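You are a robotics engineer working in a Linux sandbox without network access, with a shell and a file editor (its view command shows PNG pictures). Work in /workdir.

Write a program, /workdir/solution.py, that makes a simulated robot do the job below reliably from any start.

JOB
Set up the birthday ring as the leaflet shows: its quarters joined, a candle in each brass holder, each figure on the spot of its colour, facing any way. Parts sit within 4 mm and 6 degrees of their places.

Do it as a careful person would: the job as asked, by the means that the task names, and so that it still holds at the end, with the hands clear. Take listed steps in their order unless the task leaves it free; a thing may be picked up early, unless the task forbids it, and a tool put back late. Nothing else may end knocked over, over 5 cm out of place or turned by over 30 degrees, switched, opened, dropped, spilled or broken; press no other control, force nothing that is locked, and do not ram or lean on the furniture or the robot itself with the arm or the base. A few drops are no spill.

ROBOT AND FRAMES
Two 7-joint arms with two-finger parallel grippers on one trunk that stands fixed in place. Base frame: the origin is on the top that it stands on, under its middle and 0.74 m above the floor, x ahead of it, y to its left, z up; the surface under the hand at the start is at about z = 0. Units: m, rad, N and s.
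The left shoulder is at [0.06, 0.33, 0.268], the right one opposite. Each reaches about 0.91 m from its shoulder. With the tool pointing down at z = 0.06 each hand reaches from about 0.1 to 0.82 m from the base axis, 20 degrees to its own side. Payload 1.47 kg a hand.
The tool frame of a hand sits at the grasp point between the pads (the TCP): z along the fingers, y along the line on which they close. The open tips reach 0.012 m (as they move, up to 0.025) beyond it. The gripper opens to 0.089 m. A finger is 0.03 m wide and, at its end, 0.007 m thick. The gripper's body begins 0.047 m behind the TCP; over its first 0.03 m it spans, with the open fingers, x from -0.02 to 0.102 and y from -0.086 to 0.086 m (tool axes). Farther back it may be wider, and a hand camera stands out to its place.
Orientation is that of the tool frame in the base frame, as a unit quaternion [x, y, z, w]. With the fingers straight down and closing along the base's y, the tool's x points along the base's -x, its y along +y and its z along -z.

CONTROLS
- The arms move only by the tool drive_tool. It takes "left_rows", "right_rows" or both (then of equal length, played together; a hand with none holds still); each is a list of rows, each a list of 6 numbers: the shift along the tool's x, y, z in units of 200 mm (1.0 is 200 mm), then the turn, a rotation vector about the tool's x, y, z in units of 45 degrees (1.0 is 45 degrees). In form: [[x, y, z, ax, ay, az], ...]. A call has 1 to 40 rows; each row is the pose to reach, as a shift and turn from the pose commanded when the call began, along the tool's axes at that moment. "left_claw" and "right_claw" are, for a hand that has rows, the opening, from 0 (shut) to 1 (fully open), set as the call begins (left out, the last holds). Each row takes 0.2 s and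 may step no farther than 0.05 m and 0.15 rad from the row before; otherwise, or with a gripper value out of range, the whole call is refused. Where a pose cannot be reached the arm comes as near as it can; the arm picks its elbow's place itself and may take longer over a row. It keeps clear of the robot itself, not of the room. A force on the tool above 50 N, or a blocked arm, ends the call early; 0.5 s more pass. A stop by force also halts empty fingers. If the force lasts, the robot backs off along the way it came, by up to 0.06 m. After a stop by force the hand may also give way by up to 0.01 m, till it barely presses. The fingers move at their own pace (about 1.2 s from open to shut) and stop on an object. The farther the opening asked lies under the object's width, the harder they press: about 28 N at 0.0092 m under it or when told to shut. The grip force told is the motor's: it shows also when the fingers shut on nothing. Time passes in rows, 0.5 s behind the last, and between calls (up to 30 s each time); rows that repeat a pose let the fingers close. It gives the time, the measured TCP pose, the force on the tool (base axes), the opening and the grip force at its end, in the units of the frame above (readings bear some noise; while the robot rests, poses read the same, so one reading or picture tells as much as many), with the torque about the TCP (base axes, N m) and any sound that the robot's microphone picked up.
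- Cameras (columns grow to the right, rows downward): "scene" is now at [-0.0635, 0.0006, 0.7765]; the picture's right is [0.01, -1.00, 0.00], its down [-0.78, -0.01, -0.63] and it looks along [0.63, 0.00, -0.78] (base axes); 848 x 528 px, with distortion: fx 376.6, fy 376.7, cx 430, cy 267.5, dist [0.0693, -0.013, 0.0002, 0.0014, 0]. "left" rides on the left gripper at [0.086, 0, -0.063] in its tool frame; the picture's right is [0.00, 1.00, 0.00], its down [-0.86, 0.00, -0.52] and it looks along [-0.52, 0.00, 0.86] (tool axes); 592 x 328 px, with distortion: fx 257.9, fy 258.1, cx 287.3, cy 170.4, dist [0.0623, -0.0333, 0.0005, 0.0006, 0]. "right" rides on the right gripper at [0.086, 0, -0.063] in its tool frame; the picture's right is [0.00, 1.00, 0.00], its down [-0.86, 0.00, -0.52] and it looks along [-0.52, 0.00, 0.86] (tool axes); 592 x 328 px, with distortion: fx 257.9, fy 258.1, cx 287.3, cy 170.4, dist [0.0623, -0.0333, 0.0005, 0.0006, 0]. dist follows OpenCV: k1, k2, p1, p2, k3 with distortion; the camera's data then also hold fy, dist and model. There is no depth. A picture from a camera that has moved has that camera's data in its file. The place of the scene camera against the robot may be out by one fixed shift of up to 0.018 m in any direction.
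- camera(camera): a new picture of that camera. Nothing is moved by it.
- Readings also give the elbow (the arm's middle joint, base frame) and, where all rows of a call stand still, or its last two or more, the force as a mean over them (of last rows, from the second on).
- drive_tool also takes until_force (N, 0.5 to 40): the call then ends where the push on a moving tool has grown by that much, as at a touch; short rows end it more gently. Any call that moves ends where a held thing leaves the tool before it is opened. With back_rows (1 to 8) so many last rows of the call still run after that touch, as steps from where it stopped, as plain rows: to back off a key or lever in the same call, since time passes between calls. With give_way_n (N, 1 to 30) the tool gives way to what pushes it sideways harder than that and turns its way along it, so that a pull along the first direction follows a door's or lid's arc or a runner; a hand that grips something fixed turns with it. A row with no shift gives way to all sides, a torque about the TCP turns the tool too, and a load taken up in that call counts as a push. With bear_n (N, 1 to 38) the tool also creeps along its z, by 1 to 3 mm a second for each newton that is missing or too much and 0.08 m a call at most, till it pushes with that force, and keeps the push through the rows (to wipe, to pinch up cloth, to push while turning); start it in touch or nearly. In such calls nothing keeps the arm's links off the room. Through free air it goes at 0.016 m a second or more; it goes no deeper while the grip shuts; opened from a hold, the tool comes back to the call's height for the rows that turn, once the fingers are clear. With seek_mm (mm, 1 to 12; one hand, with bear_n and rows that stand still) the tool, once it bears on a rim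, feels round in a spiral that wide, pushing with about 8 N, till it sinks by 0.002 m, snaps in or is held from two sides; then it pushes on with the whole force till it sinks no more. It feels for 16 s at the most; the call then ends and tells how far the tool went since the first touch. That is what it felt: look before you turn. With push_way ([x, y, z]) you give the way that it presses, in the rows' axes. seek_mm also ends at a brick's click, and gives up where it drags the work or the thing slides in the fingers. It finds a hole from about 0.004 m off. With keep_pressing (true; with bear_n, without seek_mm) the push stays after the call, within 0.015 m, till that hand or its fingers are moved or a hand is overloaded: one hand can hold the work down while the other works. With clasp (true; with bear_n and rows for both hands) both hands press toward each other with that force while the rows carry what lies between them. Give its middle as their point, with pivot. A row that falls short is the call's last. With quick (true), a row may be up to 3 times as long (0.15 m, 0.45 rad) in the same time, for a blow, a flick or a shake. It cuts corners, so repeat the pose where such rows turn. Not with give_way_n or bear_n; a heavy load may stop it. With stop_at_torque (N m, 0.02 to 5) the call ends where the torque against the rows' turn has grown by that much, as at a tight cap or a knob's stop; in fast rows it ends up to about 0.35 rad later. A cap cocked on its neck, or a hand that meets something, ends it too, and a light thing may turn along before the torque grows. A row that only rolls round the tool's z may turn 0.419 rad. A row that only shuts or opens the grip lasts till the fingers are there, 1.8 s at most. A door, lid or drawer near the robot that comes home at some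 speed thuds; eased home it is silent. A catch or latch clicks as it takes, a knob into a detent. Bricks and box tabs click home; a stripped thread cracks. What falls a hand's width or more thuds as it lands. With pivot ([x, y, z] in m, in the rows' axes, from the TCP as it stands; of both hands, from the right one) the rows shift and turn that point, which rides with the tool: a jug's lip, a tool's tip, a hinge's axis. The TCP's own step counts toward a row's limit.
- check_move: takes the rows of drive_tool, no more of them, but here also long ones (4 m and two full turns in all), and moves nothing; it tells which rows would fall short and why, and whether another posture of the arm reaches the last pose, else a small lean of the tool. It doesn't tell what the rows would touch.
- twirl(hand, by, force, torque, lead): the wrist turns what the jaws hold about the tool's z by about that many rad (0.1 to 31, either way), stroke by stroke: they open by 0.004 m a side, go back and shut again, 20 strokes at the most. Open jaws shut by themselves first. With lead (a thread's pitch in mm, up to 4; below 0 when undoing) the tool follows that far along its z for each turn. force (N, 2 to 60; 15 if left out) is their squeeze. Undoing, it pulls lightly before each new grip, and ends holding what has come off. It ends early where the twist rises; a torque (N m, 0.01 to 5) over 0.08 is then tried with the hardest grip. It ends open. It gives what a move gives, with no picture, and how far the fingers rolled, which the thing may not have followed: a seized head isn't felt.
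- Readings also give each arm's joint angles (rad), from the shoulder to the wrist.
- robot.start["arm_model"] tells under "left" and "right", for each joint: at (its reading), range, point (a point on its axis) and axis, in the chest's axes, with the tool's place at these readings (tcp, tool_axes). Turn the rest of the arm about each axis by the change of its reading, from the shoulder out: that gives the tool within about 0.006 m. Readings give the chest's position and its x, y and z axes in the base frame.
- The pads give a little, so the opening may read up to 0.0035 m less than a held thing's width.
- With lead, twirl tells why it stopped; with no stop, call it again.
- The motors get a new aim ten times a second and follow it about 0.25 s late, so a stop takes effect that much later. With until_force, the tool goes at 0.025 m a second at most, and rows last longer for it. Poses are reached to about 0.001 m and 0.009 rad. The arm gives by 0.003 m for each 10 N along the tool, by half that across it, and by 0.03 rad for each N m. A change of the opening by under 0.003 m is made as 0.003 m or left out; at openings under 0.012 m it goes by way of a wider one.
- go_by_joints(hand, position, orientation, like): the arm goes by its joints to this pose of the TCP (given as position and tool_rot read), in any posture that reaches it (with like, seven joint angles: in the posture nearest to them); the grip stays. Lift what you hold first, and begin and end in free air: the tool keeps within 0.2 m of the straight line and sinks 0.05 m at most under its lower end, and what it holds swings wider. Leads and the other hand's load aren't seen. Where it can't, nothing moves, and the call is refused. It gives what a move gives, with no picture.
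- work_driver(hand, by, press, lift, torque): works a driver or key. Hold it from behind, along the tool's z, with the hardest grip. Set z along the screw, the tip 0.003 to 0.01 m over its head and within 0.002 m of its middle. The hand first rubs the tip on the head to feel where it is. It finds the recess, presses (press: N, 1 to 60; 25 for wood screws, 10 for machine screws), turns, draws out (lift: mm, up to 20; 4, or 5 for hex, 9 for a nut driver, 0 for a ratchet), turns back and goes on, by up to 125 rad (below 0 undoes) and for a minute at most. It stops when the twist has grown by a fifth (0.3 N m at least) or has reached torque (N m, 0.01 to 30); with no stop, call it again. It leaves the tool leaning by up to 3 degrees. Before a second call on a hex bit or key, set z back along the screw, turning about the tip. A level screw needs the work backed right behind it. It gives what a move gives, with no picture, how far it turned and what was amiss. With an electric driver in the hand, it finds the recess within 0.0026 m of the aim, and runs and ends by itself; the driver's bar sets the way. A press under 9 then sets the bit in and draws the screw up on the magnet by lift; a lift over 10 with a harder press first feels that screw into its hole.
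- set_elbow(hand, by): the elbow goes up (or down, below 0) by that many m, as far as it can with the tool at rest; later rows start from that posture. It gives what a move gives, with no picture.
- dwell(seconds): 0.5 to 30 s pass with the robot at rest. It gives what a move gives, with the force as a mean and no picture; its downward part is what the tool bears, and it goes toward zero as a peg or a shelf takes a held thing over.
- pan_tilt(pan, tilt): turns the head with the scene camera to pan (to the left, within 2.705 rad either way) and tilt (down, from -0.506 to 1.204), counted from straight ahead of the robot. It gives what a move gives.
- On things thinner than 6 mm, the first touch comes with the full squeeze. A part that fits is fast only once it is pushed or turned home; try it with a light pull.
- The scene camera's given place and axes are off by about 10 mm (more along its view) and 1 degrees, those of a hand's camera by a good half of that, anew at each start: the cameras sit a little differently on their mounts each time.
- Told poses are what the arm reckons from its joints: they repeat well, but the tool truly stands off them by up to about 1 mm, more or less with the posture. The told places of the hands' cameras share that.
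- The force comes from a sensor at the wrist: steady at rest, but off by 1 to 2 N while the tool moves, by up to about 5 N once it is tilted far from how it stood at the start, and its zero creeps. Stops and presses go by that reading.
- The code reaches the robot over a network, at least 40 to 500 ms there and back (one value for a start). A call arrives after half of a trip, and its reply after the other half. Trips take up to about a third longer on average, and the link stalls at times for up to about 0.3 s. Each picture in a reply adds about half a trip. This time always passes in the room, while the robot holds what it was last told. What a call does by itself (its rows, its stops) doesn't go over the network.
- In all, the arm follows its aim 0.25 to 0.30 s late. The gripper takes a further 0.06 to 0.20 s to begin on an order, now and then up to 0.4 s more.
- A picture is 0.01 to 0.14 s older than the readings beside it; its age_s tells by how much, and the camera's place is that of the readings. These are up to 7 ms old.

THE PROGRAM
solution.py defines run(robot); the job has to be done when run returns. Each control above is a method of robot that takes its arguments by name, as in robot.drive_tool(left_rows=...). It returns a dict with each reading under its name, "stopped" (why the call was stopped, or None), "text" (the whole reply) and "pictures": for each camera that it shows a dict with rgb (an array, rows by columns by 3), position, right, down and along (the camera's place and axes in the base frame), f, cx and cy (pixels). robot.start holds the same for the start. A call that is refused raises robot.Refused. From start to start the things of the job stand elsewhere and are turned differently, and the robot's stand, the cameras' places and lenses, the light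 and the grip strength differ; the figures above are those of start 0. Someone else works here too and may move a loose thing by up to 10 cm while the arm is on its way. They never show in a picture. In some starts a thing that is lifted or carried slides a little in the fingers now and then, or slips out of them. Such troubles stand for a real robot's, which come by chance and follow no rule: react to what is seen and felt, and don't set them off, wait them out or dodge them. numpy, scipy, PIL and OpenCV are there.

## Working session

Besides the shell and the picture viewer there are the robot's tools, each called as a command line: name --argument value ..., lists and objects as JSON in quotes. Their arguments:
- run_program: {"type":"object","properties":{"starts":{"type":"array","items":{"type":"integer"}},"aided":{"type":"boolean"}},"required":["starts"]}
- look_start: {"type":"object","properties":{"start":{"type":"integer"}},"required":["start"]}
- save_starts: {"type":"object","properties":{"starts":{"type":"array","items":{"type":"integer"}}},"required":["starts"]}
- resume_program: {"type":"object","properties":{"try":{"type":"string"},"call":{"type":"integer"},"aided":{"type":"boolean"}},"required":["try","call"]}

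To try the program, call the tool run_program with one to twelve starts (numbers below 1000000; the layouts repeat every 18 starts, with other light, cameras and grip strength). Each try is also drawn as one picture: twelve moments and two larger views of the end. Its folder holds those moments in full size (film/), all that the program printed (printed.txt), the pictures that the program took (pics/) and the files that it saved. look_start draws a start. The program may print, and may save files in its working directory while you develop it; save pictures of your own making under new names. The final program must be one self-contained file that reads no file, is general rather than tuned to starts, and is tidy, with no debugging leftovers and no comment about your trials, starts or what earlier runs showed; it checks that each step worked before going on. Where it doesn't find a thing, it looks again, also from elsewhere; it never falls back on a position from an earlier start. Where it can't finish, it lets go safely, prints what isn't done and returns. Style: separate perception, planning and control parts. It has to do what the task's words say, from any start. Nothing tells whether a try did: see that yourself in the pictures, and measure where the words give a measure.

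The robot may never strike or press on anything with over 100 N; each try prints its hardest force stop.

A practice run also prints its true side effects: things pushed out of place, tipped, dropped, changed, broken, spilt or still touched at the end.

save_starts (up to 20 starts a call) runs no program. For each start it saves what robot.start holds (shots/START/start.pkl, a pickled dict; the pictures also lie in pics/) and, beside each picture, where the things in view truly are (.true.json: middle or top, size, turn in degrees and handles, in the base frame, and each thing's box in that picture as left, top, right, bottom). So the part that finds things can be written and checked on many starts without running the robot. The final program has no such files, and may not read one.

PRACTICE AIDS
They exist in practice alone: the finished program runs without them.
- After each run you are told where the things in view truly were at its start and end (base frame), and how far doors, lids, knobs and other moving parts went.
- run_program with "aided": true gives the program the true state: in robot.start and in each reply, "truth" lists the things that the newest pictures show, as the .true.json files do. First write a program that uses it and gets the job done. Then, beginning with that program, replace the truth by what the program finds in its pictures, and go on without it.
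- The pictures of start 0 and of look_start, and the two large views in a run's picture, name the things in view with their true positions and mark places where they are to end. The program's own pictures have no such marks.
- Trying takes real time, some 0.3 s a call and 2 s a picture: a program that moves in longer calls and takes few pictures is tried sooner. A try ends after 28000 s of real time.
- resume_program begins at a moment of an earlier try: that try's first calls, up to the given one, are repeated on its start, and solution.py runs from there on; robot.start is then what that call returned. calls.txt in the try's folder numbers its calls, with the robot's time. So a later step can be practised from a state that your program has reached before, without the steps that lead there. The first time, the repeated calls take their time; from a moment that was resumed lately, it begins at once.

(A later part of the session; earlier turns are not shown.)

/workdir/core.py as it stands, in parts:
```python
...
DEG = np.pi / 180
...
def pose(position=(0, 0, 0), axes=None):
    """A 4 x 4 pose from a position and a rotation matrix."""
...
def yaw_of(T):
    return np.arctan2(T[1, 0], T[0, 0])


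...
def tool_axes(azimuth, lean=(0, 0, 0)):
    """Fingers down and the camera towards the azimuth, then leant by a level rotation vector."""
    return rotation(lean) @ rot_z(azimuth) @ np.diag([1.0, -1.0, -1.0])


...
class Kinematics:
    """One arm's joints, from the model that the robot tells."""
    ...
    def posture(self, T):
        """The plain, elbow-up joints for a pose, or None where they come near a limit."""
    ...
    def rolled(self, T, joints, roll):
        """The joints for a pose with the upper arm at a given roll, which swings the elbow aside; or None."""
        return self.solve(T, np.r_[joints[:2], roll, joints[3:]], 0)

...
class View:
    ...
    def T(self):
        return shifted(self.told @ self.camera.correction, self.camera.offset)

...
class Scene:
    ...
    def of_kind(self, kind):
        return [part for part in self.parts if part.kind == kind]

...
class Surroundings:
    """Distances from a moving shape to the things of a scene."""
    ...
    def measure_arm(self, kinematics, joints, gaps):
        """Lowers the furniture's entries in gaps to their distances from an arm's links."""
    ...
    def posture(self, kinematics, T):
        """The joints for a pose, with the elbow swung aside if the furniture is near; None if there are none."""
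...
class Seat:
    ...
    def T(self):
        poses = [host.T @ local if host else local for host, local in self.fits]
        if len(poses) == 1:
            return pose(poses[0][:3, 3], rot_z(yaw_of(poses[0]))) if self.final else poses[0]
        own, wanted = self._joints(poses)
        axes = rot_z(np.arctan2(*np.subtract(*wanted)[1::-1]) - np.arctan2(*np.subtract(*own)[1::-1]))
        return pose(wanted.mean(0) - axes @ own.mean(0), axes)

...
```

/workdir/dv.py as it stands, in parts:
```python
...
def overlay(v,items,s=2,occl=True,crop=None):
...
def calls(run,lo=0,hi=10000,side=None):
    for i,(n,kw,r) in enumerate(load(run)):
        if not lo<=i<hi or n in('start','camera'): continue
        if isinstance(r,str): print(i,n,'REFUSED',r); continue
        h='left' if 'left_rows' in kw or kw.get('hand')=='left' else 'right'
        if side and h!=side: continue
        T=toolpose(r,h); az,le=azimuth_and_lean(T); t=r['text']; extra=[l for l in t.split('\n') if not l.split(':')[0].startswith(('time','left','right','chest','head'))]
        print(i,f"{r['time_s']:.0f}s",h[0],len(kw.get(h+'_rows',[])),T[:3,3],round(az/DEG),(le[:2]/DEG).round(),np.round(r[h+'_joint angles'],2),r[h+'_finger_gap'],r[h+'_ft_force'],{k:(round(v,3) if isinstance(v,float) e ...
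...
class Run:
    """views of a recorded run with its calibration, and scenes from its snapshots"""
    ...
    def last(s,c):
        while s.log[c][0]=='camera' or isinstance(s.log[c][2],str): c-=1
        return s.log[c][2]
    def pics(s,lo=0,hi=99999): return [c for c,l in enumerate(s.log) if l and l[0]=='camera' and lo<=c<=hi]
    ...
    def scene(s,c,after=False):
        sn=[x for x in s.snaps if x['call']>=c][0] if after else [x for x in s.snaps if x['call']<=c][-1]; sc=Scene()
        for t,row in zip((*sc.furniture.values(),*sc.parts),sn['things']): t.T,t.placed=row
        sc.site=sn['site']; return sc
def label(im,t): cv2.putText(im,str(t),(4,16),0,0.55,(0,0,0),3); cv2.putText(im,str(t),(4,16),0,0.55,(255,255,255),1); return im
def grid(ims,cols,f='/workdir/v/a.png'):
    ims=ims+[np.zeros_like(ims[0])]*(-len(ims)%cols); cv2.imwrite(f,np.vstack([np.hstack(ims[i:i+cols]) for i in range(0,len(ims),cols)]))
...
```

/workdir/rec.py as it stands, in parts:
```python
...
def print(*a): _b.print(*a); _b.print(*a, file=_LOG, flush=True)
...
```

```bash
cd /workdir && sed -n '/\[63\] MOVE/,/\[86\] FIND/p' runs/022_start52/log.txt | cut -c1-170; sed -n '/\[277\] MOVE/,/\[311\] MOVE/p' runs/022_start52/log.txt | cut -c1-170; python - <<'E'
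from dv import *
calls('022_start52',63,78); calls('022_start52',270,290)
R=Run('022_start52'); ims=[]; s=R.scene(63)
p=min(s.of_kind('holder'),key=lambda p:np.linalg.norm(p.middle-(0.63,0.43,0)))
print(p.T,s.furniture['table'].T[:3,3])
for c in R.pics(64,76):
    v=R[c]
    ims.append(label(overlay(v,[(p.shape,p.T)],3,crop=(p.middle,280)),c))
grid(ims,3)
E
```

```text
[63] MOVE holder l c6.5 (g1.2 p0.4 r0.1) w21 [0.636 0.444 0.036] az-86 lean22 -> [0.593 0.094 0.035] az-178 lean20 tilt77 t=124
[66]     sweep l 1/3 38.7s [-0.06  0.78  0.02  1.2  -0.3   1.44 -1.47] (0.3 -0.0 -0.0)(0.2 0.1 0.0) 
[68]     refit holder (0.2 -0.9 -0.0)(-2.3 -0.0 -0.1) 0.80
[70]     refit holder (0.1 0.1 -0.5)(-1.8 -0.2 0.5) 0.78
[74]     held (-1.0 0.1 0.1)(-0.0 0.3 -0.4) 0.78
[75]     !! heard: thud | stopped in row 2 (left hand): the held thing left the tool; the commanded pose is now the measured one
Trouble: the holder slipped out of the fingers.
[76]     !! heard: thud
[78]     sweep l 3/3 4.9s [-0.19  0.11  0.02  1.99 -0.    1.04 -2.09] (0.1 -0.2 -0.3)(0.0 0.0 0.0) 
[81]     sweep l 1/1 3.3s [-0.17  0.46 -0.01  1.66  0.01  1.02 -0.7 ] (0.4 -0.3 0.0)(-0.1 -0.1 0.1) 
[83]     sweep l 1/1 2.9s [-0.16  0.7  -0.02  1.14  0.02  1.31  0.34] (0.3 0.2 -0.6)(0.0 0.0 0.2) 
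[85]     sweep l 1/1 3.2s [-0.18  0.7   0.    1.14 -0.    1.31  1.75] (0.0 -0.4 -0.3)(0.0 0.0 0.1) 
[86]     refit tree (0.1 -0.2 0.5)(0.1 0.2 0.7) 0.89
[86]     refit lighthouse (0.4 -0.0 1.0)(0.1 0.7 -1.4) 0.78
[86]     refit holder (0.2 -0.0 0.5)(-0.1 -0.0 0.0) 0.87
[86] FIND 4 views 2s holder:0.18
[277] MOVE holder l c2.5 (g0.6 p0.0 r0.8) w21 [0.725 0.22  0.041] az-5 lean1 -> [ 0.493 -0.115  0.048] az-45 lean0 FINAL t=588
[279]     sweep r 1/2 4.9s [-0.2  -0.1  -0.    1.95 -0.    1.3  -0.2 ] (0.1 -0.2 1.2)(-0.2 0.0 -0.2) 
[282]     !! the left upper arm leant on something, up to 23 N
[282]     sweep l 1/3 130.4s [-0.3   1.02  0.92  1.05 -0.77  1.4   0.4 ] (-0.1 0.8 1.0)(0.2 0.2 0.0) 
Trouble: the left hand was stopped on its way.
[283]     !! the left upper arm leant on something, up to 23 N
[283]     sweep l 1/1 3.3s [-0.08  0.92  0.48  1.08 -0.4   1.32  1.25] (-16.6 -10.4 -38.0)(-0.9 5.2 -60.1) !! joints off 0.85
[286]     sweep l 3/3 4.1s [ 0.16  0.81 -0.    1.09  0.    1.25  0.7 ] (0.3 0.4 0.2)(0.1 0.1 0.0) 
[289]     sweep l 1/1 3.3s [ 0.14  0.8   0.04  1.1  -0.04  1.24 -0.69] (-0.2 -0.1 0.1)(0.1 -0.0 -0.2) 
[291]     sweep l 1/1 3.2s [ 0.14  0.8   0.03  1.1  -0.02  1.24 -2.09] (-0.1 0.3 -0.2)(-0.1 -0.0 -0.1) 
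[292]     refit holder (0.2 -0.0 0.3)(0.2 0.9 0.0) 0.85
[292]     refit holder (0.4 -0.1 0.3)(0.4 0.0 -0.0) 0.88
[292] FIND 3 views 1s holder:0.37
[292]     misfit (401.5 -6.2 1.4)
[292] MOVE holder l c1.8 (g0.6 p0.1 r0.4) w21 [0.722 0.222 0.043] az-170 lean9 -> [ 0.481 -0.104  0.05 ] az-45 lean10 FINAL t=614
[293]     sweep l 1/1 4.2s [ 0.15  0.66  0.04  1.4  -0.11  0.94 -2.74] (0.1 0.3 -0.9)(-0.2 0.2 -0.2) 
[295]     refit holder (0.3 -0.1 -0.0)(-0.5 -1.2 -0.0) 0.87
[297]     refit holder (0.1 -0.0 -0.1)(0.0 -0.1 -0.0) 0.85
[301]     held (0.3 0.0 0.2)(0.4 -0.7 -0.0) 0.79
[304]     sweep l 1/2 5.3s [ 0.79  0.68  0.01  1.29 -0.    1.34  0.02] (-0.3 -0.2 0.6)(-0.0 -0.2 -0.0) 
[306]     held (-0.4 -0.0 0.2)(0.2 -1.0 -0.1) 0.84
[306]     refit green (0.6 -0.8 -0.5)(-0.1 0.0 -0.0) 0.92
[308]     press give_way_n (1.8 -0.2 -17.3) 0.1deg F(-0.5 -0.7 4.2)
[308]     lower 0.7 of 14 gap 0.0195 off (0.5 -0.7)
[311]     refit green (0.3 0.0 -0.2)(-0.1 0.0 0.1) 0.92
[311]     refit holder (-0.9 0.3 0.0)(0.0 -0.0 -0.0) 0.89
[311]     misfit (0.4 -0.0 0.0)
[311] MOVE holder l c1.7 (g0.6 p0.7 r0.1) w21 [0.718 0.283 0.043] az-9 lean8 -> [ 0.382 -0.001  0.05 ] az-15 lean10 FINAL t=657
64 157s l 0 [0.5667 0.3184 0.1815] 70 [4. 5.] [-0.04  0.23  0.11  1.87 -0.1   1.13  1.33] 0.0888 [-0.3, -0.1, -0.1] {'hand': 'left', 'position': [0.5663097431273225, 0.318032234491059, 0.18182941821772447], 'like': [-0.004727211522334591, 0.23122831939587282, 0.06403057721223882, 1.8700139729477683, -0.0921224285315305, 1.1304161742494543, 1.3255279093138281], 'orientation': [0.8171969321978431, 0.57365839610831, -0.013018531424936829, -0.05418243645696302]} 
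65 160s l 0 [0.6194 0.3691 0.159 ] -8 [10. 10.] [-0.03  0.5   0.03  1.54 -0.19  1.28 -0.08] 0.0888 [-0.2, 0.0, 0.1] {'hand': 'left', 'position': [0.6196648201151056, 0.3692313485832094, 0.1593472521680025], 'like': [-0.026454423044669183, 0.5044566387917456, 0.030061154424477612, 1.5340279458955366, -0.18624485706306101, 1.2838323484989085, -0.07694418137234393], 'orientation': [0.9901384582700342, -0.07303648217553929, -0.092489779031245, -0.07574395355943203]} 
66 162s l 0 [0.6545 0.4266 0.1257] -86 [16. 16.] [-0.06  0.78  0.02  1.2  -0.3   1.44 -1.47] 0.0888 [0.1, -0.1, 0.3] {'hand': 'left', 'position': [0.6541659740791865, 0.426609119648619, 0.1257405890528413], 'like': [-0.04818163456700378, 0.7776849581876185, -0.003908268363283587, 1.1980419188433051, -0.2803672855945915, 1.4372485227483627, -1.4794162720585162], 'orientation': [0.7169087726435004, -0.6705044552180979, -0.19088658635861988, -0.00528189244727454]} 
67 164s l 1 [0.6543 0.4265 0.1256] -86 [16. 16.] [-0.06  0.78  0.02  1.2  -0.3   1.44 -1.47] 0.0309 [0.1, -0.1, 0.3] {'left_claw': 0.349} 
69 169s l 2 [0.635  0.4463 0.0584] -87 [13. 15.] [-0.12  0.78  0.02  1.39 -0.29  1.24 -1.48] 0.0309 [0.0, 0.0, -0.1] {'until_force': 4.0} 
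71 171s l 1 [0.6366 0.4467 0.0373] -86 [11. 16.] [-0.14  0.82  0.03  1.37 -0.27  1.21 -1.49] 0.0309 [0.1, -0.2, 0.4] {'until_force': 4.0} 
72 172s l 2 [0.6365 0.4466 0.0334] -86 [11. 16.] [-0.14  0.83  0.03  1.37 -0.27  1.2  -1.49] 0.0309 [0.0, -0.2, 0.3] {'until_force': 4.0} 
73 174s l 1 [0.6364 0.4465 0.0332] -86 [11. 16.] [-0.14  0.83  0.03  1.37 -0.27  1.2  -1.49] 0.0192 [0.0, -0.1, 0.3] {'left_claw': 0.0} 
75 177s l 3 [0.6412 0.4437 0.0769] -86 [11. 16.] [-0.13  0.78  0.04  1.33 -0.26  1.3  -1.51] 0.0 [0.3, 0.0, 0.5] {'until_force': 15} heard: thud stopped in row 2 (left hand): the held thing left the tool; the commanded pose is now the measured one
76 179s l 0 [0.6668 0.4479 0.1963] -85 [13.  4.] [-0.14  0.58  0.04  1.34 -0.26  1.29 -1.51] 0.0 [0.5, -0.1, -0.1] {'hand': 'left', 'position': [0.6662483214049346, 0.4478090679418572, 0.19583966293732785], 'like': [-0.134, 0.583478950785205, 0.038, 1.328, -0.26, 1.297, -1.508], 'orientation': [0.7314955457601093, -0.6715943607183518, -0.10418611588355221, -0.05495938902068756]} heard: thud
77 181s l 0 [0.5472 0.4157 0.1986] -110 [ 0. -0.] [-0.19  0.11  0.02  2.   -0.    1.03 -2.09] 0.0 [0.1, -0.1, 0.1] {'hand': 'left', 'position': [0.5473609638683679, 0.41585986209477616, 0.19898074711033964], 'like': [-0.1723057523764414, 0.1116406373592363, -1.3539612372773809e-05, 1.9901174647980204, 5.337192139159407e-05, 1.0397243162706373, -2.0944895007801767], 'orientation': [-0.5725846196525635, 0.8198456258835966, -2.33936200199115e-05, 5.009592397202606e-05]} 
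271 576s r 2 [0.3769 0.0018 0.0528] 90 [-0. -0.] [ 0.75  0.26  0.06  2.28 -0.03  0.6  -0.74] 0.0513 [0.6, -0.9, -1.2] {'until_force': 4.0} 
273 578s r 1 [0.3762 0.0006 0.0501] 90 [-0. -0.] [ 0.75  0.26  0.06  2.29 -0.03  0.6  -0.74] 0.0513 [0.2, -0.9, -0.9] {'until_force': 4.0} 
274 582s r 13 [0.376  0.0015 0.0265] 90 [-0. -0.] [ 0.75  0.32  0.06  2.29 -0.04  0.53 -0.73] 0.0513 [0.3, -1.0, -0.1] {'until_force': 4.0} stopped in row 12 (right hand): the force on the tool changed by as much as was asked; the commanded pose now lies on the row's line, as far along as the tool got
275 583s r 1 [0.376  0.0015 0.0265] 90 [-0. -0.] [ 0.75  0.32  0.06  2.29 -0.04  0.53 -0.73] 0.0603 [0.1, -1.0, -0.2] {'right_claw': 0.676} 
276 588s r 3 [0.3756 0.0013 0.1232] 90 [ 0. -0.] [ 0.73  0.1   0.08  2.24 -0.01  0.8  -0.75] 0.0603 [0.3, -0.7, -0.5] {'until_force': 10} 
278 590s r 0 [ 0.503  -0.1923  0.2095] 45 [-0. -0.] [ 0.46  0.   -0.16  2.09 -0.01  1.04 -0.47] 0.0603 [0.2, -0.7, -0.1] {'hand': 'right', 'position': [0.5028390100711636, -0.19195051835837068, 0.20908434126481693], 'like': [0.2647365100406758, 0.0016305094197621578, 0.04000077569712541, 2.0937214303847638, -0.0059784237667552245, 1.047414955051858, -0.47674891850720486], 'orientation': [0.9240427991690001, 0.3822798806053124, -0.0008186330385209913, 0.0025155572454477735]} 
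279 592s r 0 [ 0.5001 -0.4202  0.3007] 0 [-0.  0.] [-0.2  -0.1  -0.    1.95 -0.    1.3  -0.2 ] 0.0603 [0.2, -1.0, -0.2] {'hand': 'right', 'position': [0.5, -0.42, 0.29951056546360566], 'like': [-0.2015269799186484, -0.1017389811604757, 1.5513942508146828e-06, 1.946442860769527, 4.315246648955171e-05, 1.2968299101037162, -0.20149783701440968], 'orientation': [1.0, 0.0, 0.0, 0.0]} 
280 594s l 0 [0.5531 0.3466 0.2731] -9 [13.  4.] [-0.22  0.13  0.31  1.76 -0.27  1.36  0.01] 0.0603 [-0.2, -0.6, 0.2] {'hand': 'left', 'position': [0.5527618505358911, 0.34649015239734193, 0.2729239329507807], 'like': [-0.22271713987881073, 0.13115967728735123, 0.3152286693948183, 1.7539713566706616, -0.26613671364534675, 1.3699397638263622, 0.010747655902007852], 'orientation': [0.9899873273867036, -0.07379122633949191, -0.046837297612190076, -0.11084319591852666]} 
281 597s l 0 [0.65   0.2631 0.2062] -13 [12.  2.] [-0.24  0.57  0.6   1.41 -0.51  1.38  0.2 ] 0.0603 [-0.1, -0.9, -0.1] {'hand': 'left', 'position': [0.6497226541279677, 0.26315449350620723, 0.20625601811301503], 'like': [-0.26543427975762146, 0.5833193545747024, 0.6354573387896366, 1.400942713341323, -0.5322734272906935, 1.3868795276527244, 0.2084953118040157], 'orientation': [0.98783919293784, -0.11378956869374304, -0.02899934612914213, -0.10190535254093064]} 
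282 598s l 0 [0.724  0.2221 0.1374] -5 [1. 1.] [-0.3   1.02  0.92  1.05 -0.77  1.4   0.4 ] 0.0603 [-0.3, -1.3, -0.2] {'hand': 'left', 'position': [0.7240949244886628, 0.22134600056821302, 0.13644205156725764], 'like': [-0.3081514196364322, 1.0354790318620537, 0.9556860081844549, 1.0479140700119842, -0.7984101409360402, 1.4038192914790866, 0.40624296770602353], 'orientation': [0.9990121388247171, -0.04415608461564248, -0.003295686503262015, -0.0037583404253575987]} the left upper arm leant on something, up to 23 N
283 602s l 0 [0.7074 0.2117 0.111 ] 51 [2. 5.] [-0.08  0.92  0.48  1.08 -0.4   1.32  1.25] 0.0603 [-0.3, -1.1, 0.1] {'hand': 'left', 'position': [0.707587785564771, 0.2114338527262476, 0.11139998958162979], 'like': [-0.06780819042474093, 0.9147064000620473, 0.4625020251194822, 1.0696649370738707, -0.38550440881977416, 1.3212188960064615, 1.2452197133746052], 'orientation': [0.9028266135791841, 0.42787437061520356, -0.02909028317011904, -0.03132705234886184]} the left upper arm leant on something, up to 23 N
284 603s l 0 [0.7158 0.2134 0.1561] 51 [2. 0.] [-0.09  0.83  0.48  1.1  -0.4   1.31  1.25] 0.0603 [-0.8, -1.0, -0.2] {'hand': 'left', 'position': [0.7167143319659979, 0.2135252724385598, 0.15638347902302757], 'like': [-0.082, 0.8456860729327467, 0.483, 1.075, -0.401, 1.321, 1.248], 'orientation': [0.9037728228031716, 0.42760544390928545, 0.0038073472755803216, -0.01826946108271963]} 
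285 604s l 0 [0.7254 0.221  0.159 ] 31 [ 0. -1.] [ 0.17  0.79 -0.    1.1   0.    1.24  0.7 ] 0.0603 [-0.3, -0.5, 0.2] {'hand': 'left', 'position': [0.7253538672595738, 0.2218784913591566, 0.15884179267108556], 'like': [0.162267023751395, 0.7915823323747806, -2.564978429345638e-06, 1.0904855447965074, -5.18353205245827e-06, 1.2443731127743864, 0.6980538117915114], 'orientation': [0.9643160414124355, 0.26464536186539034, 0.006886653877542698, 0.003158910596622251]} 
286 606s l 0 [0.7243 0.2225 0.1492] 31 [0. 0.] [ 0.16  0.81 -0.    1.09  0.    1.25  0.7 ] 0.0603 [-0.4, -0.5, -0.3] {'hand': 'left', 'position': [0.724, 0.2221, 0.14898078644014773], 'like': [0.162267023751395, 0.8063215990021926, -2.564978429345638e-06, 1.0904855447965074, -5.18353205245827e-06, 1.2443731127743864, 0.6980538117915114], 'orientation': [0.964343736703801, 0.26465290000328734, 0.0, 0.0]} 
287 607s l 1 [0.724  0.2215 0.1491] 31 [0. 0.] [ 0.16  0.81 -0.    1.09  0.    1.25  0.7 ] 0.0885 [-0.3, -0.8, -0.2] {'left_claw': 1.0} 
289 610s l 0 [0.7238 0.222  0.1491] -50 [ 0. -0.] [ 0.14  0.8   0.04  1.1  -0.04  1.24 -0.69] 0.0885 [-0.2, -0.9, -0.1] {'hand': 'left', 'position': [0.724, 0.2221, 0.14898078644014773], 'like': [0.16222144642852176, 0.8067121473223005, -5.096641399708629e-06, 1.0898197943974546, -2.8514246140844196e-06, 1.2446450637556343, -0.698257657629328], 'orientation': [0.9088457657482614, -0.4171323220291808, 0.0, 0.0]} 
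[[-0.9979 -0.0579 -0.028   0.6308]
 [-0.0105 -0.282   0.9594  0.4189]
 [-0.0634  0.9577  0.2808  0.007 ]
 [ 0.      0.      0.      1.    ]] [ 0.759   0.4401 -0.    ]
```

View /workdir/v/a.png

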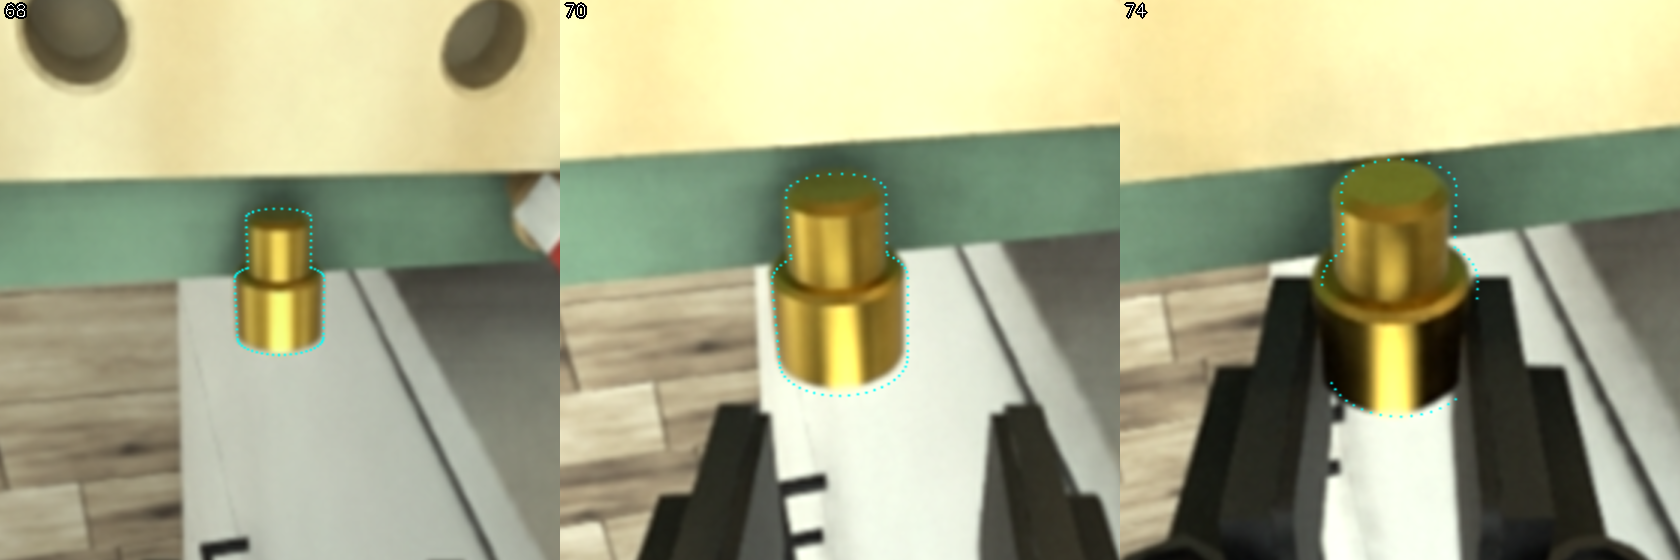

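```bash
cd /workdir && cat t23.py; python - <<'E'
from dv import *
R=Run('022_start52'); sc=R.scene(277); st=R.log[0][2]; K=Kinematics(st['arm_model']['left'],st['chest position']); A=Surroundings(sc)
lf=sc.furniture['leaflet']; print(lf.T[:3,3],yaw_of(lf.T)/DEG)
T=pose((0.725,0.22,0.041),tool_axes(-5*DEG)); pl=K.posture(T)
for roll in (0,-.3,.3,-.6,.6,-.9,.9):
    j=K.rolled(T,pl,pl[2]+roll); print(roll,j.round(2),{t.kind:round(g*1000,1) for t,g in A.measure_arm(K,j,{}).items()})
for c in (281,282,283,284,286,293,300):
    j=np.array(R.last(c)['left_joint angles']); print(c,j,{t.kind:round(g*1000,1) for t,g in A.measure_arm(K,j,{}).items()},R.last(c)['left_elbow'])
E
python t23.py 13 | tail -40
```

```text
from dv import *
import re
for run in sorted([f[5:-8] for f in glob.glob('runs/*/rec.pkl') if f[5:8]>=(sys.argv[1] if len(sys.argv)>1 else '011')]):
    s=int(run.split('start')[1]); log=load(run); st=log[0][2]
    try: L=Run(run).scene(60).furniture['leaflet']
    except Exception: L=gt_scene(s%18).furniture['leaflet']
    G=gt_scene(s%18).furniture['leaflet']
    K={h:Kinematics(st['arm_model'][h],st['chest position']) for h in('left','right')}; P=apply(L.T,L.shape.probes); P=P[P[:,2]>0.2]; prev=st; free=[]
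    print(run,'leaflet',L.T[:2,3].round(3),round(yaw_of(L.T)/DEG,1),'vs',((L.T-G.T)[:2,3]*1000).round())
    for i,(n,kw,r) in enumerate(log):
        if n in('camera','start') or isinstance(r,str): continue
        for h,k in K.items():
            a,j=np.array(prev[h+'_joint angles']),np.array(r[h+'_joint angles'])
            if np.abs(a-j).max()<0.003: continue
            def g(j):
                e=apply(inverse(k.links(j)[0]),P); d=upper_arm_shape().solid_distances(e).min(1); return d.min()*1000,e[d.argmin()]*1000
            m=re.search(h+r' upper arm leant on something, up to (\d+)',r['text'])
            d,e=min((g(a+(j-a)*t) for t in ((np.linspace(0,1,6) if n=='go_by_joints' else (0,1)) if m else (1,))),key=lambda x:x[0])
            if m: print('   ',i,h[0],n[:5],m[1],'N gap',round(d,1),e.round(),j[:4].round(2))
            elif d<12: free.append((round(d,1),i,h[0],tuple(e.round().astype(int).tolist())))
        prev=r
    if free: print('    free',len(free),sorted(free)[:3])
[0.3028 0.0197 0.    ] 1.3201546619047648
0 [ 0.16  0.93 -0.    1.2  -0.    1.02  0.08] {'counter': np.float64(160.0), 'leaflet': np.float64(3.9), 'peg board': np.float64(164.4), 'quarter board': np.float64(390.2)}
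-0.3 [ 0.35  0.95 -0.3   1.19  0.28  1.04 -0.06] {'counter': np.float64(189.2), 'leaflet': np.float64(4.6), 'peg board': np.float64(164.5), 'quarter board': np.float64(390.2)}
0.3 [-0.02  0.95  0.3   1.19 -0.28  1.04  0.21] {'counter': np.float64(126.0), 'leaflet': np.float64(7.7), 'peg board': np.float64(164.5), 'quarter board': np.float64(390.2)}
-0.6 [ 0.52  1.02 -0.6   1.17  0.57  1.11 -0.19] {'counter': np.float64(195.7), 'leaflet': np.float64(-2.3), 'peg board': np.float64(164.5), 'quarter board': np.float64(390.2)}
0.6 [-0.19  1.02  0.6   1.17 -0.57  1.11  0.34] {'counter': np.float64(93.5), 'leaflet': np.float64(9.1), 'peg board': np.float64(164.5), 'quarter board': np.float64(390.2)}
-0.9 [ 0.66  1.14 -0.9   1.15  0.86  1.22 -0.3 ] {'counter': np.float64(199.4), 'leaflet': np.float64(-17.0), 'peg board': np.float64(164.5), 'quarter board': np.float64(390.2)}
0.9 [-0.33  1.14  0.9   1.15 -0.86  1.22  0.45] {'counter': np.float64(65.0), 'leaflet': np.float64(13.3), 'peg board': np.float64(164.5), 'quarter board': np.float64(390.2)}
281 [-0.243  0.571  0.597  1.41  -0.513  1.375  0.201] {'counter': np.float64(98.5), 'leaflet': 28.5, 'peg board': np.float64(323.1), 'quarter board': np.float64(490.7)} [0.2561, 0.3481, 0.4911]
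282 [-0.298  1.023  0.925  1.049 -0.771  1.398  0.396] {'counter': np.float64(78.6), 'leaflet': np.float64(11.8), 'peg board': np.float64(260.2), 'quarter board': np.float64(446.8)} [0.3273, 0.3679, 0.3941]
283 [-0.082  0.918  0.483  1.075 -0.401  1.321  1.248] {'counter': np.float64(119.7), 'leaflet': np.float64(11.7), 'peg board': np.float64(233.4), 'quarter board': np.float64(418.8)} [0.322, 0.3272, 0.4088]
284 [-0.086  0.834  0.482  1.098 -0.403  1.307  1.251] {'counter': np.float64(119.7), 'leaflet': np.float64(16.7), 'peg board': np.float64(279.0), 'quarter board': np.float64(449.0)} [0.3101, 0.327, 0.43]
286 [ 0.162  0.81  -0.003  1.086  0.002  1.25   0.696] {'counter': np.float64(156.6), 'leaflet': np.float64(15.3), 'peg board': np.float64(271.9), 'quarter board': np.float64(457.0)} [0.305, 0.29, 0.4321]
293 [ 0.148  0.665  0.04   1.403 -0.11   0.937 -2.735] {'counter': np.float64(151.5), 'leaflet': np.float64(28.2), 'peg board': np.float64(257.1), 'quarter board': np.float64(442.6)} [0.279, 0.2952, 0.466]
300 [ 0.14   0.789  0.044  1.489 -0.138  0.705 -2.704] {'counter': np.float64(153.2), 'leaflet': np.float64(16.5), 'peg board': np.float64(161.5), 'quarter board': np.float64(386.0)} [0.3021, 0.2941, 0.437]
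```

```bash
cd /workdir && python t23.py 011 2>&1 | cut -c1-200 | tail -90
```

```text
011_start14 leaflet [0.316 0.02 ] 0.4 vs [-0. -0.]
011_start17 leaflet [0.326 0.011] -1.5 vs [-0.  0.]
012_start12 leaflet [ 0.261 -0.027] 1.3 vs [0. 0.]
    64 r drive 26 N gap -1.0 [ 71.  54. -48.] [0.43 0.95 0.02 0.84]
    65 r drive 25 N gap -1.0 [ 71.  54. -48.] [0.4  0.04 0.04 2.24]
    83 r drive 23 N gap -2.7 [ 64.  65. -44.] [ 0.3   0.95 -0.08  0.84]
    84 r drive 24 N gap -2.7 [ 64.  65. -44.] [ 0.35  0.03 -0.08  2.24]
    96 r drive 13 N gap -3.3 [ 54.  76. -39.] [ 0.14  0.92 -0.12  0.91]
    97 r drive 12 N gap -3.3 [ 54.  76. -39.] [ 0.27  0.04 -0.19  2.24]
    free 15 [(np.float64(0.0), 95, 'r', (53, 75, -42)), (np.float64(1.3), 82, 'r', (62, 64, -47)), (np.float64(3.2), 94, 'r', (51, 75, -45))]
012_start13 leaflet [0.318 0.081] 5.0 vs [0. 0.]
    free 10 [(np.float64(5.6), 108, 'l', (76, 36, 58)), (np.float64(6.1), 24, 'l', (80, -21, 60)), (np.float64(6.4), 87, 'l', (80, 22, 60))]
012_start7 leaflet [0.282 0.054] 5.8 vs [0. 0.]
    57 l drive 12 N gap -0.5 [69. 39. 48.] [0.55 0.94 0.12 0.86]
    58 l drive 12 N gap -0.5 [69. 39. 48.] [0.44 0.03 0.17 2.24]
    84 l drive 18 N gap -1.3 [64. 50. 45.] [0.42 0.93 0.03 0.87]
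    85 l drive 19 N gap -1.3 [64. 50. 45.] [0.39 0.03 0.05 2.24]
    108 l drive 10 N gap -2.8 [57. 61. 41.] [ 0.27  0.92 -0.01  0.89]
    109 l drive 10 N gap -2.8 [57. 61. 41.] [ 0.27  0.03 -0.01  2.24]
    131 l drive 10 N gap -2.4 [48. 70. 38.] [ 0.14  0.87 -0.1   0.98]
    132 l drive 15 N gap -2.4 [48. 70. 38.] [ 0.2   0.03 -0.11  2.24]
    free 21 [(np.float64(0.3), 30, 'l', (73, 26, 51)), (np.float64(0.5), 130, 'l', (47, 69, 40)), (np.float64(0.6), 107, 'l', (55, 61, 44))]
012_start9 leaflet [ 0.281 -0.025] 6.0 vs [0. 0.]
    free 5 [(np.float64(5.5), 74, 'r', (79, 84, -59)), (np.float64(7.1), 51, 'r', (94, 38, -66)), (np.float64(7.1), 64, 'r', (87, 54, -64))]
013_start19 leaflet [ 0.27  -0.009] -4.8 vs [-1. -1.]
    free 5 [(np.float64(9.5), 63, 'l', (106, 45, 74)), (np.float64(9.9), 115, 'l', (110, 30, 76)), (np.float64(9.9), 116, 'l', (110, 30, 76))]
013_start22 leaflet [0.297 0.017] -13.8 vs [0. 1.]
013_start23 leaflet [0.304 0.052] 1.6 vs [0. 0.]
    141 l drive 7 N gap 3.8 [73. 64. 54.] [ 0.04  0.91 -0.17  1.24]
    142 l drive 8 N gap 3.8 [73. 64. 54.] [ 0.03  0.81 -0.18  1.14]
    free 3 [(np.float64(2.3), 156, 'l', (68, 77, 50)), (np.float64(2.8), 155, 'l', (67, 77, 51)), (np.float64(10.4), 159, 'l', (62, 87, 57))]
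013_start24 leaflet [0.309 0.05 ] 1.4 vs [ 1. -1.]
    free 6 [(np.float64(0.9), 89, 'l', (96, 25, 60)), (np.float64(1.0), 90, 'l', (96, 25, 61)), (np.float64(1.8), 88, 'l', (96, 25, 61))]
013_start28 leaflet [ 0.281 -0.006] -3.5 vs [-1.  1.]
    63 r drive 52 N gap -2.0 [ 98.  67. -58.] [ 0.58  1.02 -0.19  1.18]
    64 r drive 14 N gap -2.0 [ 98.  67. -58.] [ 0.59  0.94 -0.21  1.17]
    79 r drive 8 N gap -0.6 [ 73. 106. -30.] [0.18 1.16 0.51 1.18]
    80 r drive 7 N gap -0.6 [ 73. 106. -30.] [0.15 0.96 0.51 1.28]
    122 r drive 8 N gap -1.5 [ 91.  78. -56.] [ 0.48  1.   -0.13  1.23]
    123 r drive 9 N gap -1.5 [ 91.  78. -56.] [ 0.48  1.   -0.13  1.23]
    124 r drive 13 N gap -2.5 [ 91.  79. -55.] [ 0.48  1.01 -0.13  1.22]
    125 r drive 7 N gap -2.5 [ 91.  79. -55.] [ 0.48  1.   -0.13  1.23]
    126 r drive 8 N gap -1.8 [ 91.  79. -55.] [ 0.48  0.84 -0.14  1.26]
    240 l drive 7 N gap -2.5 [111.  59.  63.] [0.49 1.04 0.08 1.68]
    free 12 [(np.float64(-2.2), 241, 'l', (111, 59, 63)), (np.float64(-1.8), 239, 'l', (110, 59, 63)), (np.float64(0.5), 94, 'r', (72, 108, -28))]
013_start31 leaflet [0.318 0.081] 5.0 vs [-0.  0.]
    free 6 [(np.float64(8.8), 287, 'l', (70, 47, 58)), (np.float64(9.6), 286, 'l', (69, 47, 59)), (np.float64(10.4), 221, 'l', (80, -3, 64))]
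014_start25 leaflet [0.282 0.052] 5.7 vs [ 0. -1.]
    free 23 [(np.float64(6.7), 62, 'l', (44, 70, 46)), (np.float64(6.7), 63, 'l', (44, 70, 46)), (np.float64(6.8), 250, 'l', (74, 12, 58))]
014_start27 leaflet [ 0.281 -0.025] 5.9 vs [0. 0.]
    free 2 [(np.float64(10.6), 167, 'r', (93, 33, -70)), (np.float64(11.4), 166, 'r', (93, 33, -70))]
014_start30 leaflet [ 0.259 -0.029] 1.3 vs [-2. -1.]
    free 2 [(np.float64(4.9), 97, 'r', (59, 61, -50)), (np.float64(5.4), 96, 'r', (59, 61, -50))]
014_start34 leaflet [0.304 0.019] 1.3 vs [ 1. -2.]
    free 5 [(np.float64(5.4), 137, 'l', (89, 78, 62)), (np.float64(7.8), 95, 'l', (92, 70, 66)), (np.float64(8.6), 94, 'l', (92, 70, 67))]
014_start40 leaflet [0.297 0.015] -13.9 vs [-0. -0.]
    free 3 [(np.float64(6.0), 80, 'l', (130, 86, 79)), (np.float64(6.3), 79, 'l', (129, 87, 79)), (np.float64(6.9), 78, 'l', (128, 88, 80))]
014_start46 leaflet [ 0.282 -0.006] -3.7 vs [-0.  0.]
    62 r go_by 5 N gap 6.2 [ 83.  83. -61.] [-0.03  1.03  0.75  1.31]
    64 r drive 9 N gap 6.6 [ 65. 114. -26.] [0.08 1.23 0.72 1.17]
    free 8 [(np.float64(7.2), 106, 'r', (83, 83, -62)), (np.float64(7.3), 80, 'r', (64, 114, -25)), (np.float64(7.4), 79, 'r', (63, 114, -26))]
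016_start38 leaflet [0.318 0.005] -2.2 vs [0. 0.]
016_start52 leaflet [0.303 0.02 ] 1.4 vs [0. 0.]
    286 l go_by 15 N gap 14.4 [ 44. 121.  26.] [-0.33  1.    0.91  1.15]
    287 l go_by 13 N gap 14.4 [ 44. 121.  26.] [-0.34  0.9   0.91  1.15]
    346 l go_by 19 N gap 15.1 [ 42. 122.  25.] [-0.35  0.99  0.92  1.18]
    347 l go_by 18 N gap 15.1 [ 42. 122.  25.] [-0.09  0.81  0.46  1.27]
    374 l drive 7 N gap 15.3 [ 42. 122.  25.] [-0.36  1.03  0.84  1.31]
    375 l drive 7 N gap 15.6 [ 42. 122.  26.] [-0.35  0.97  0.9   1.2 ]
019_start54 leaflet [ 0.336 -0.025] 2.9 vs [0. 0.]
019_start915 leaflet [ 0.304 -0.006] -14.6 vs [0. 0.]
022_start52 leaflet [0.303 0.02 ] 1.4 vs [0. 0.]
    282 l go_by 23 N gap 12.9 [ 48. 120.  27.] [-0.3   1.02  0.92  1.05]
    283 l go_by 23 N gap 12.9 [ 64. 105.  47.] [-0.08  0.92  0.48  1.08]
    free 2 [(np.float64(10.4), 168, 'l', (92, 65, 69)), (np.float64(11.2), 167, 'l', (91, 65, 69))]
022_start57 leaflet [0.315 0.037] 11.3 vs [0. 0.]
022_start62 leaflet [ 0.283 -0.002] -0.1 vs [0. 0.]
022_start65 leaflet [0.318 0.066] 7.7 vs [0. 0.]
    free 7 [(np.float64(5.7), 263, 'l', (74, 53, 57)), (np.float64(5.7), 264, 'l', (74, 53, 57)), (np.float64(6.4), 262, 'l', (74, 53, 57))]
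022_start68 leaflet [0.317 0.02 ] 0.4 vs [0. 0.]
022_start69 leaflet [ 0.304 -0.006] -14.6 vs [0. 0.]
```

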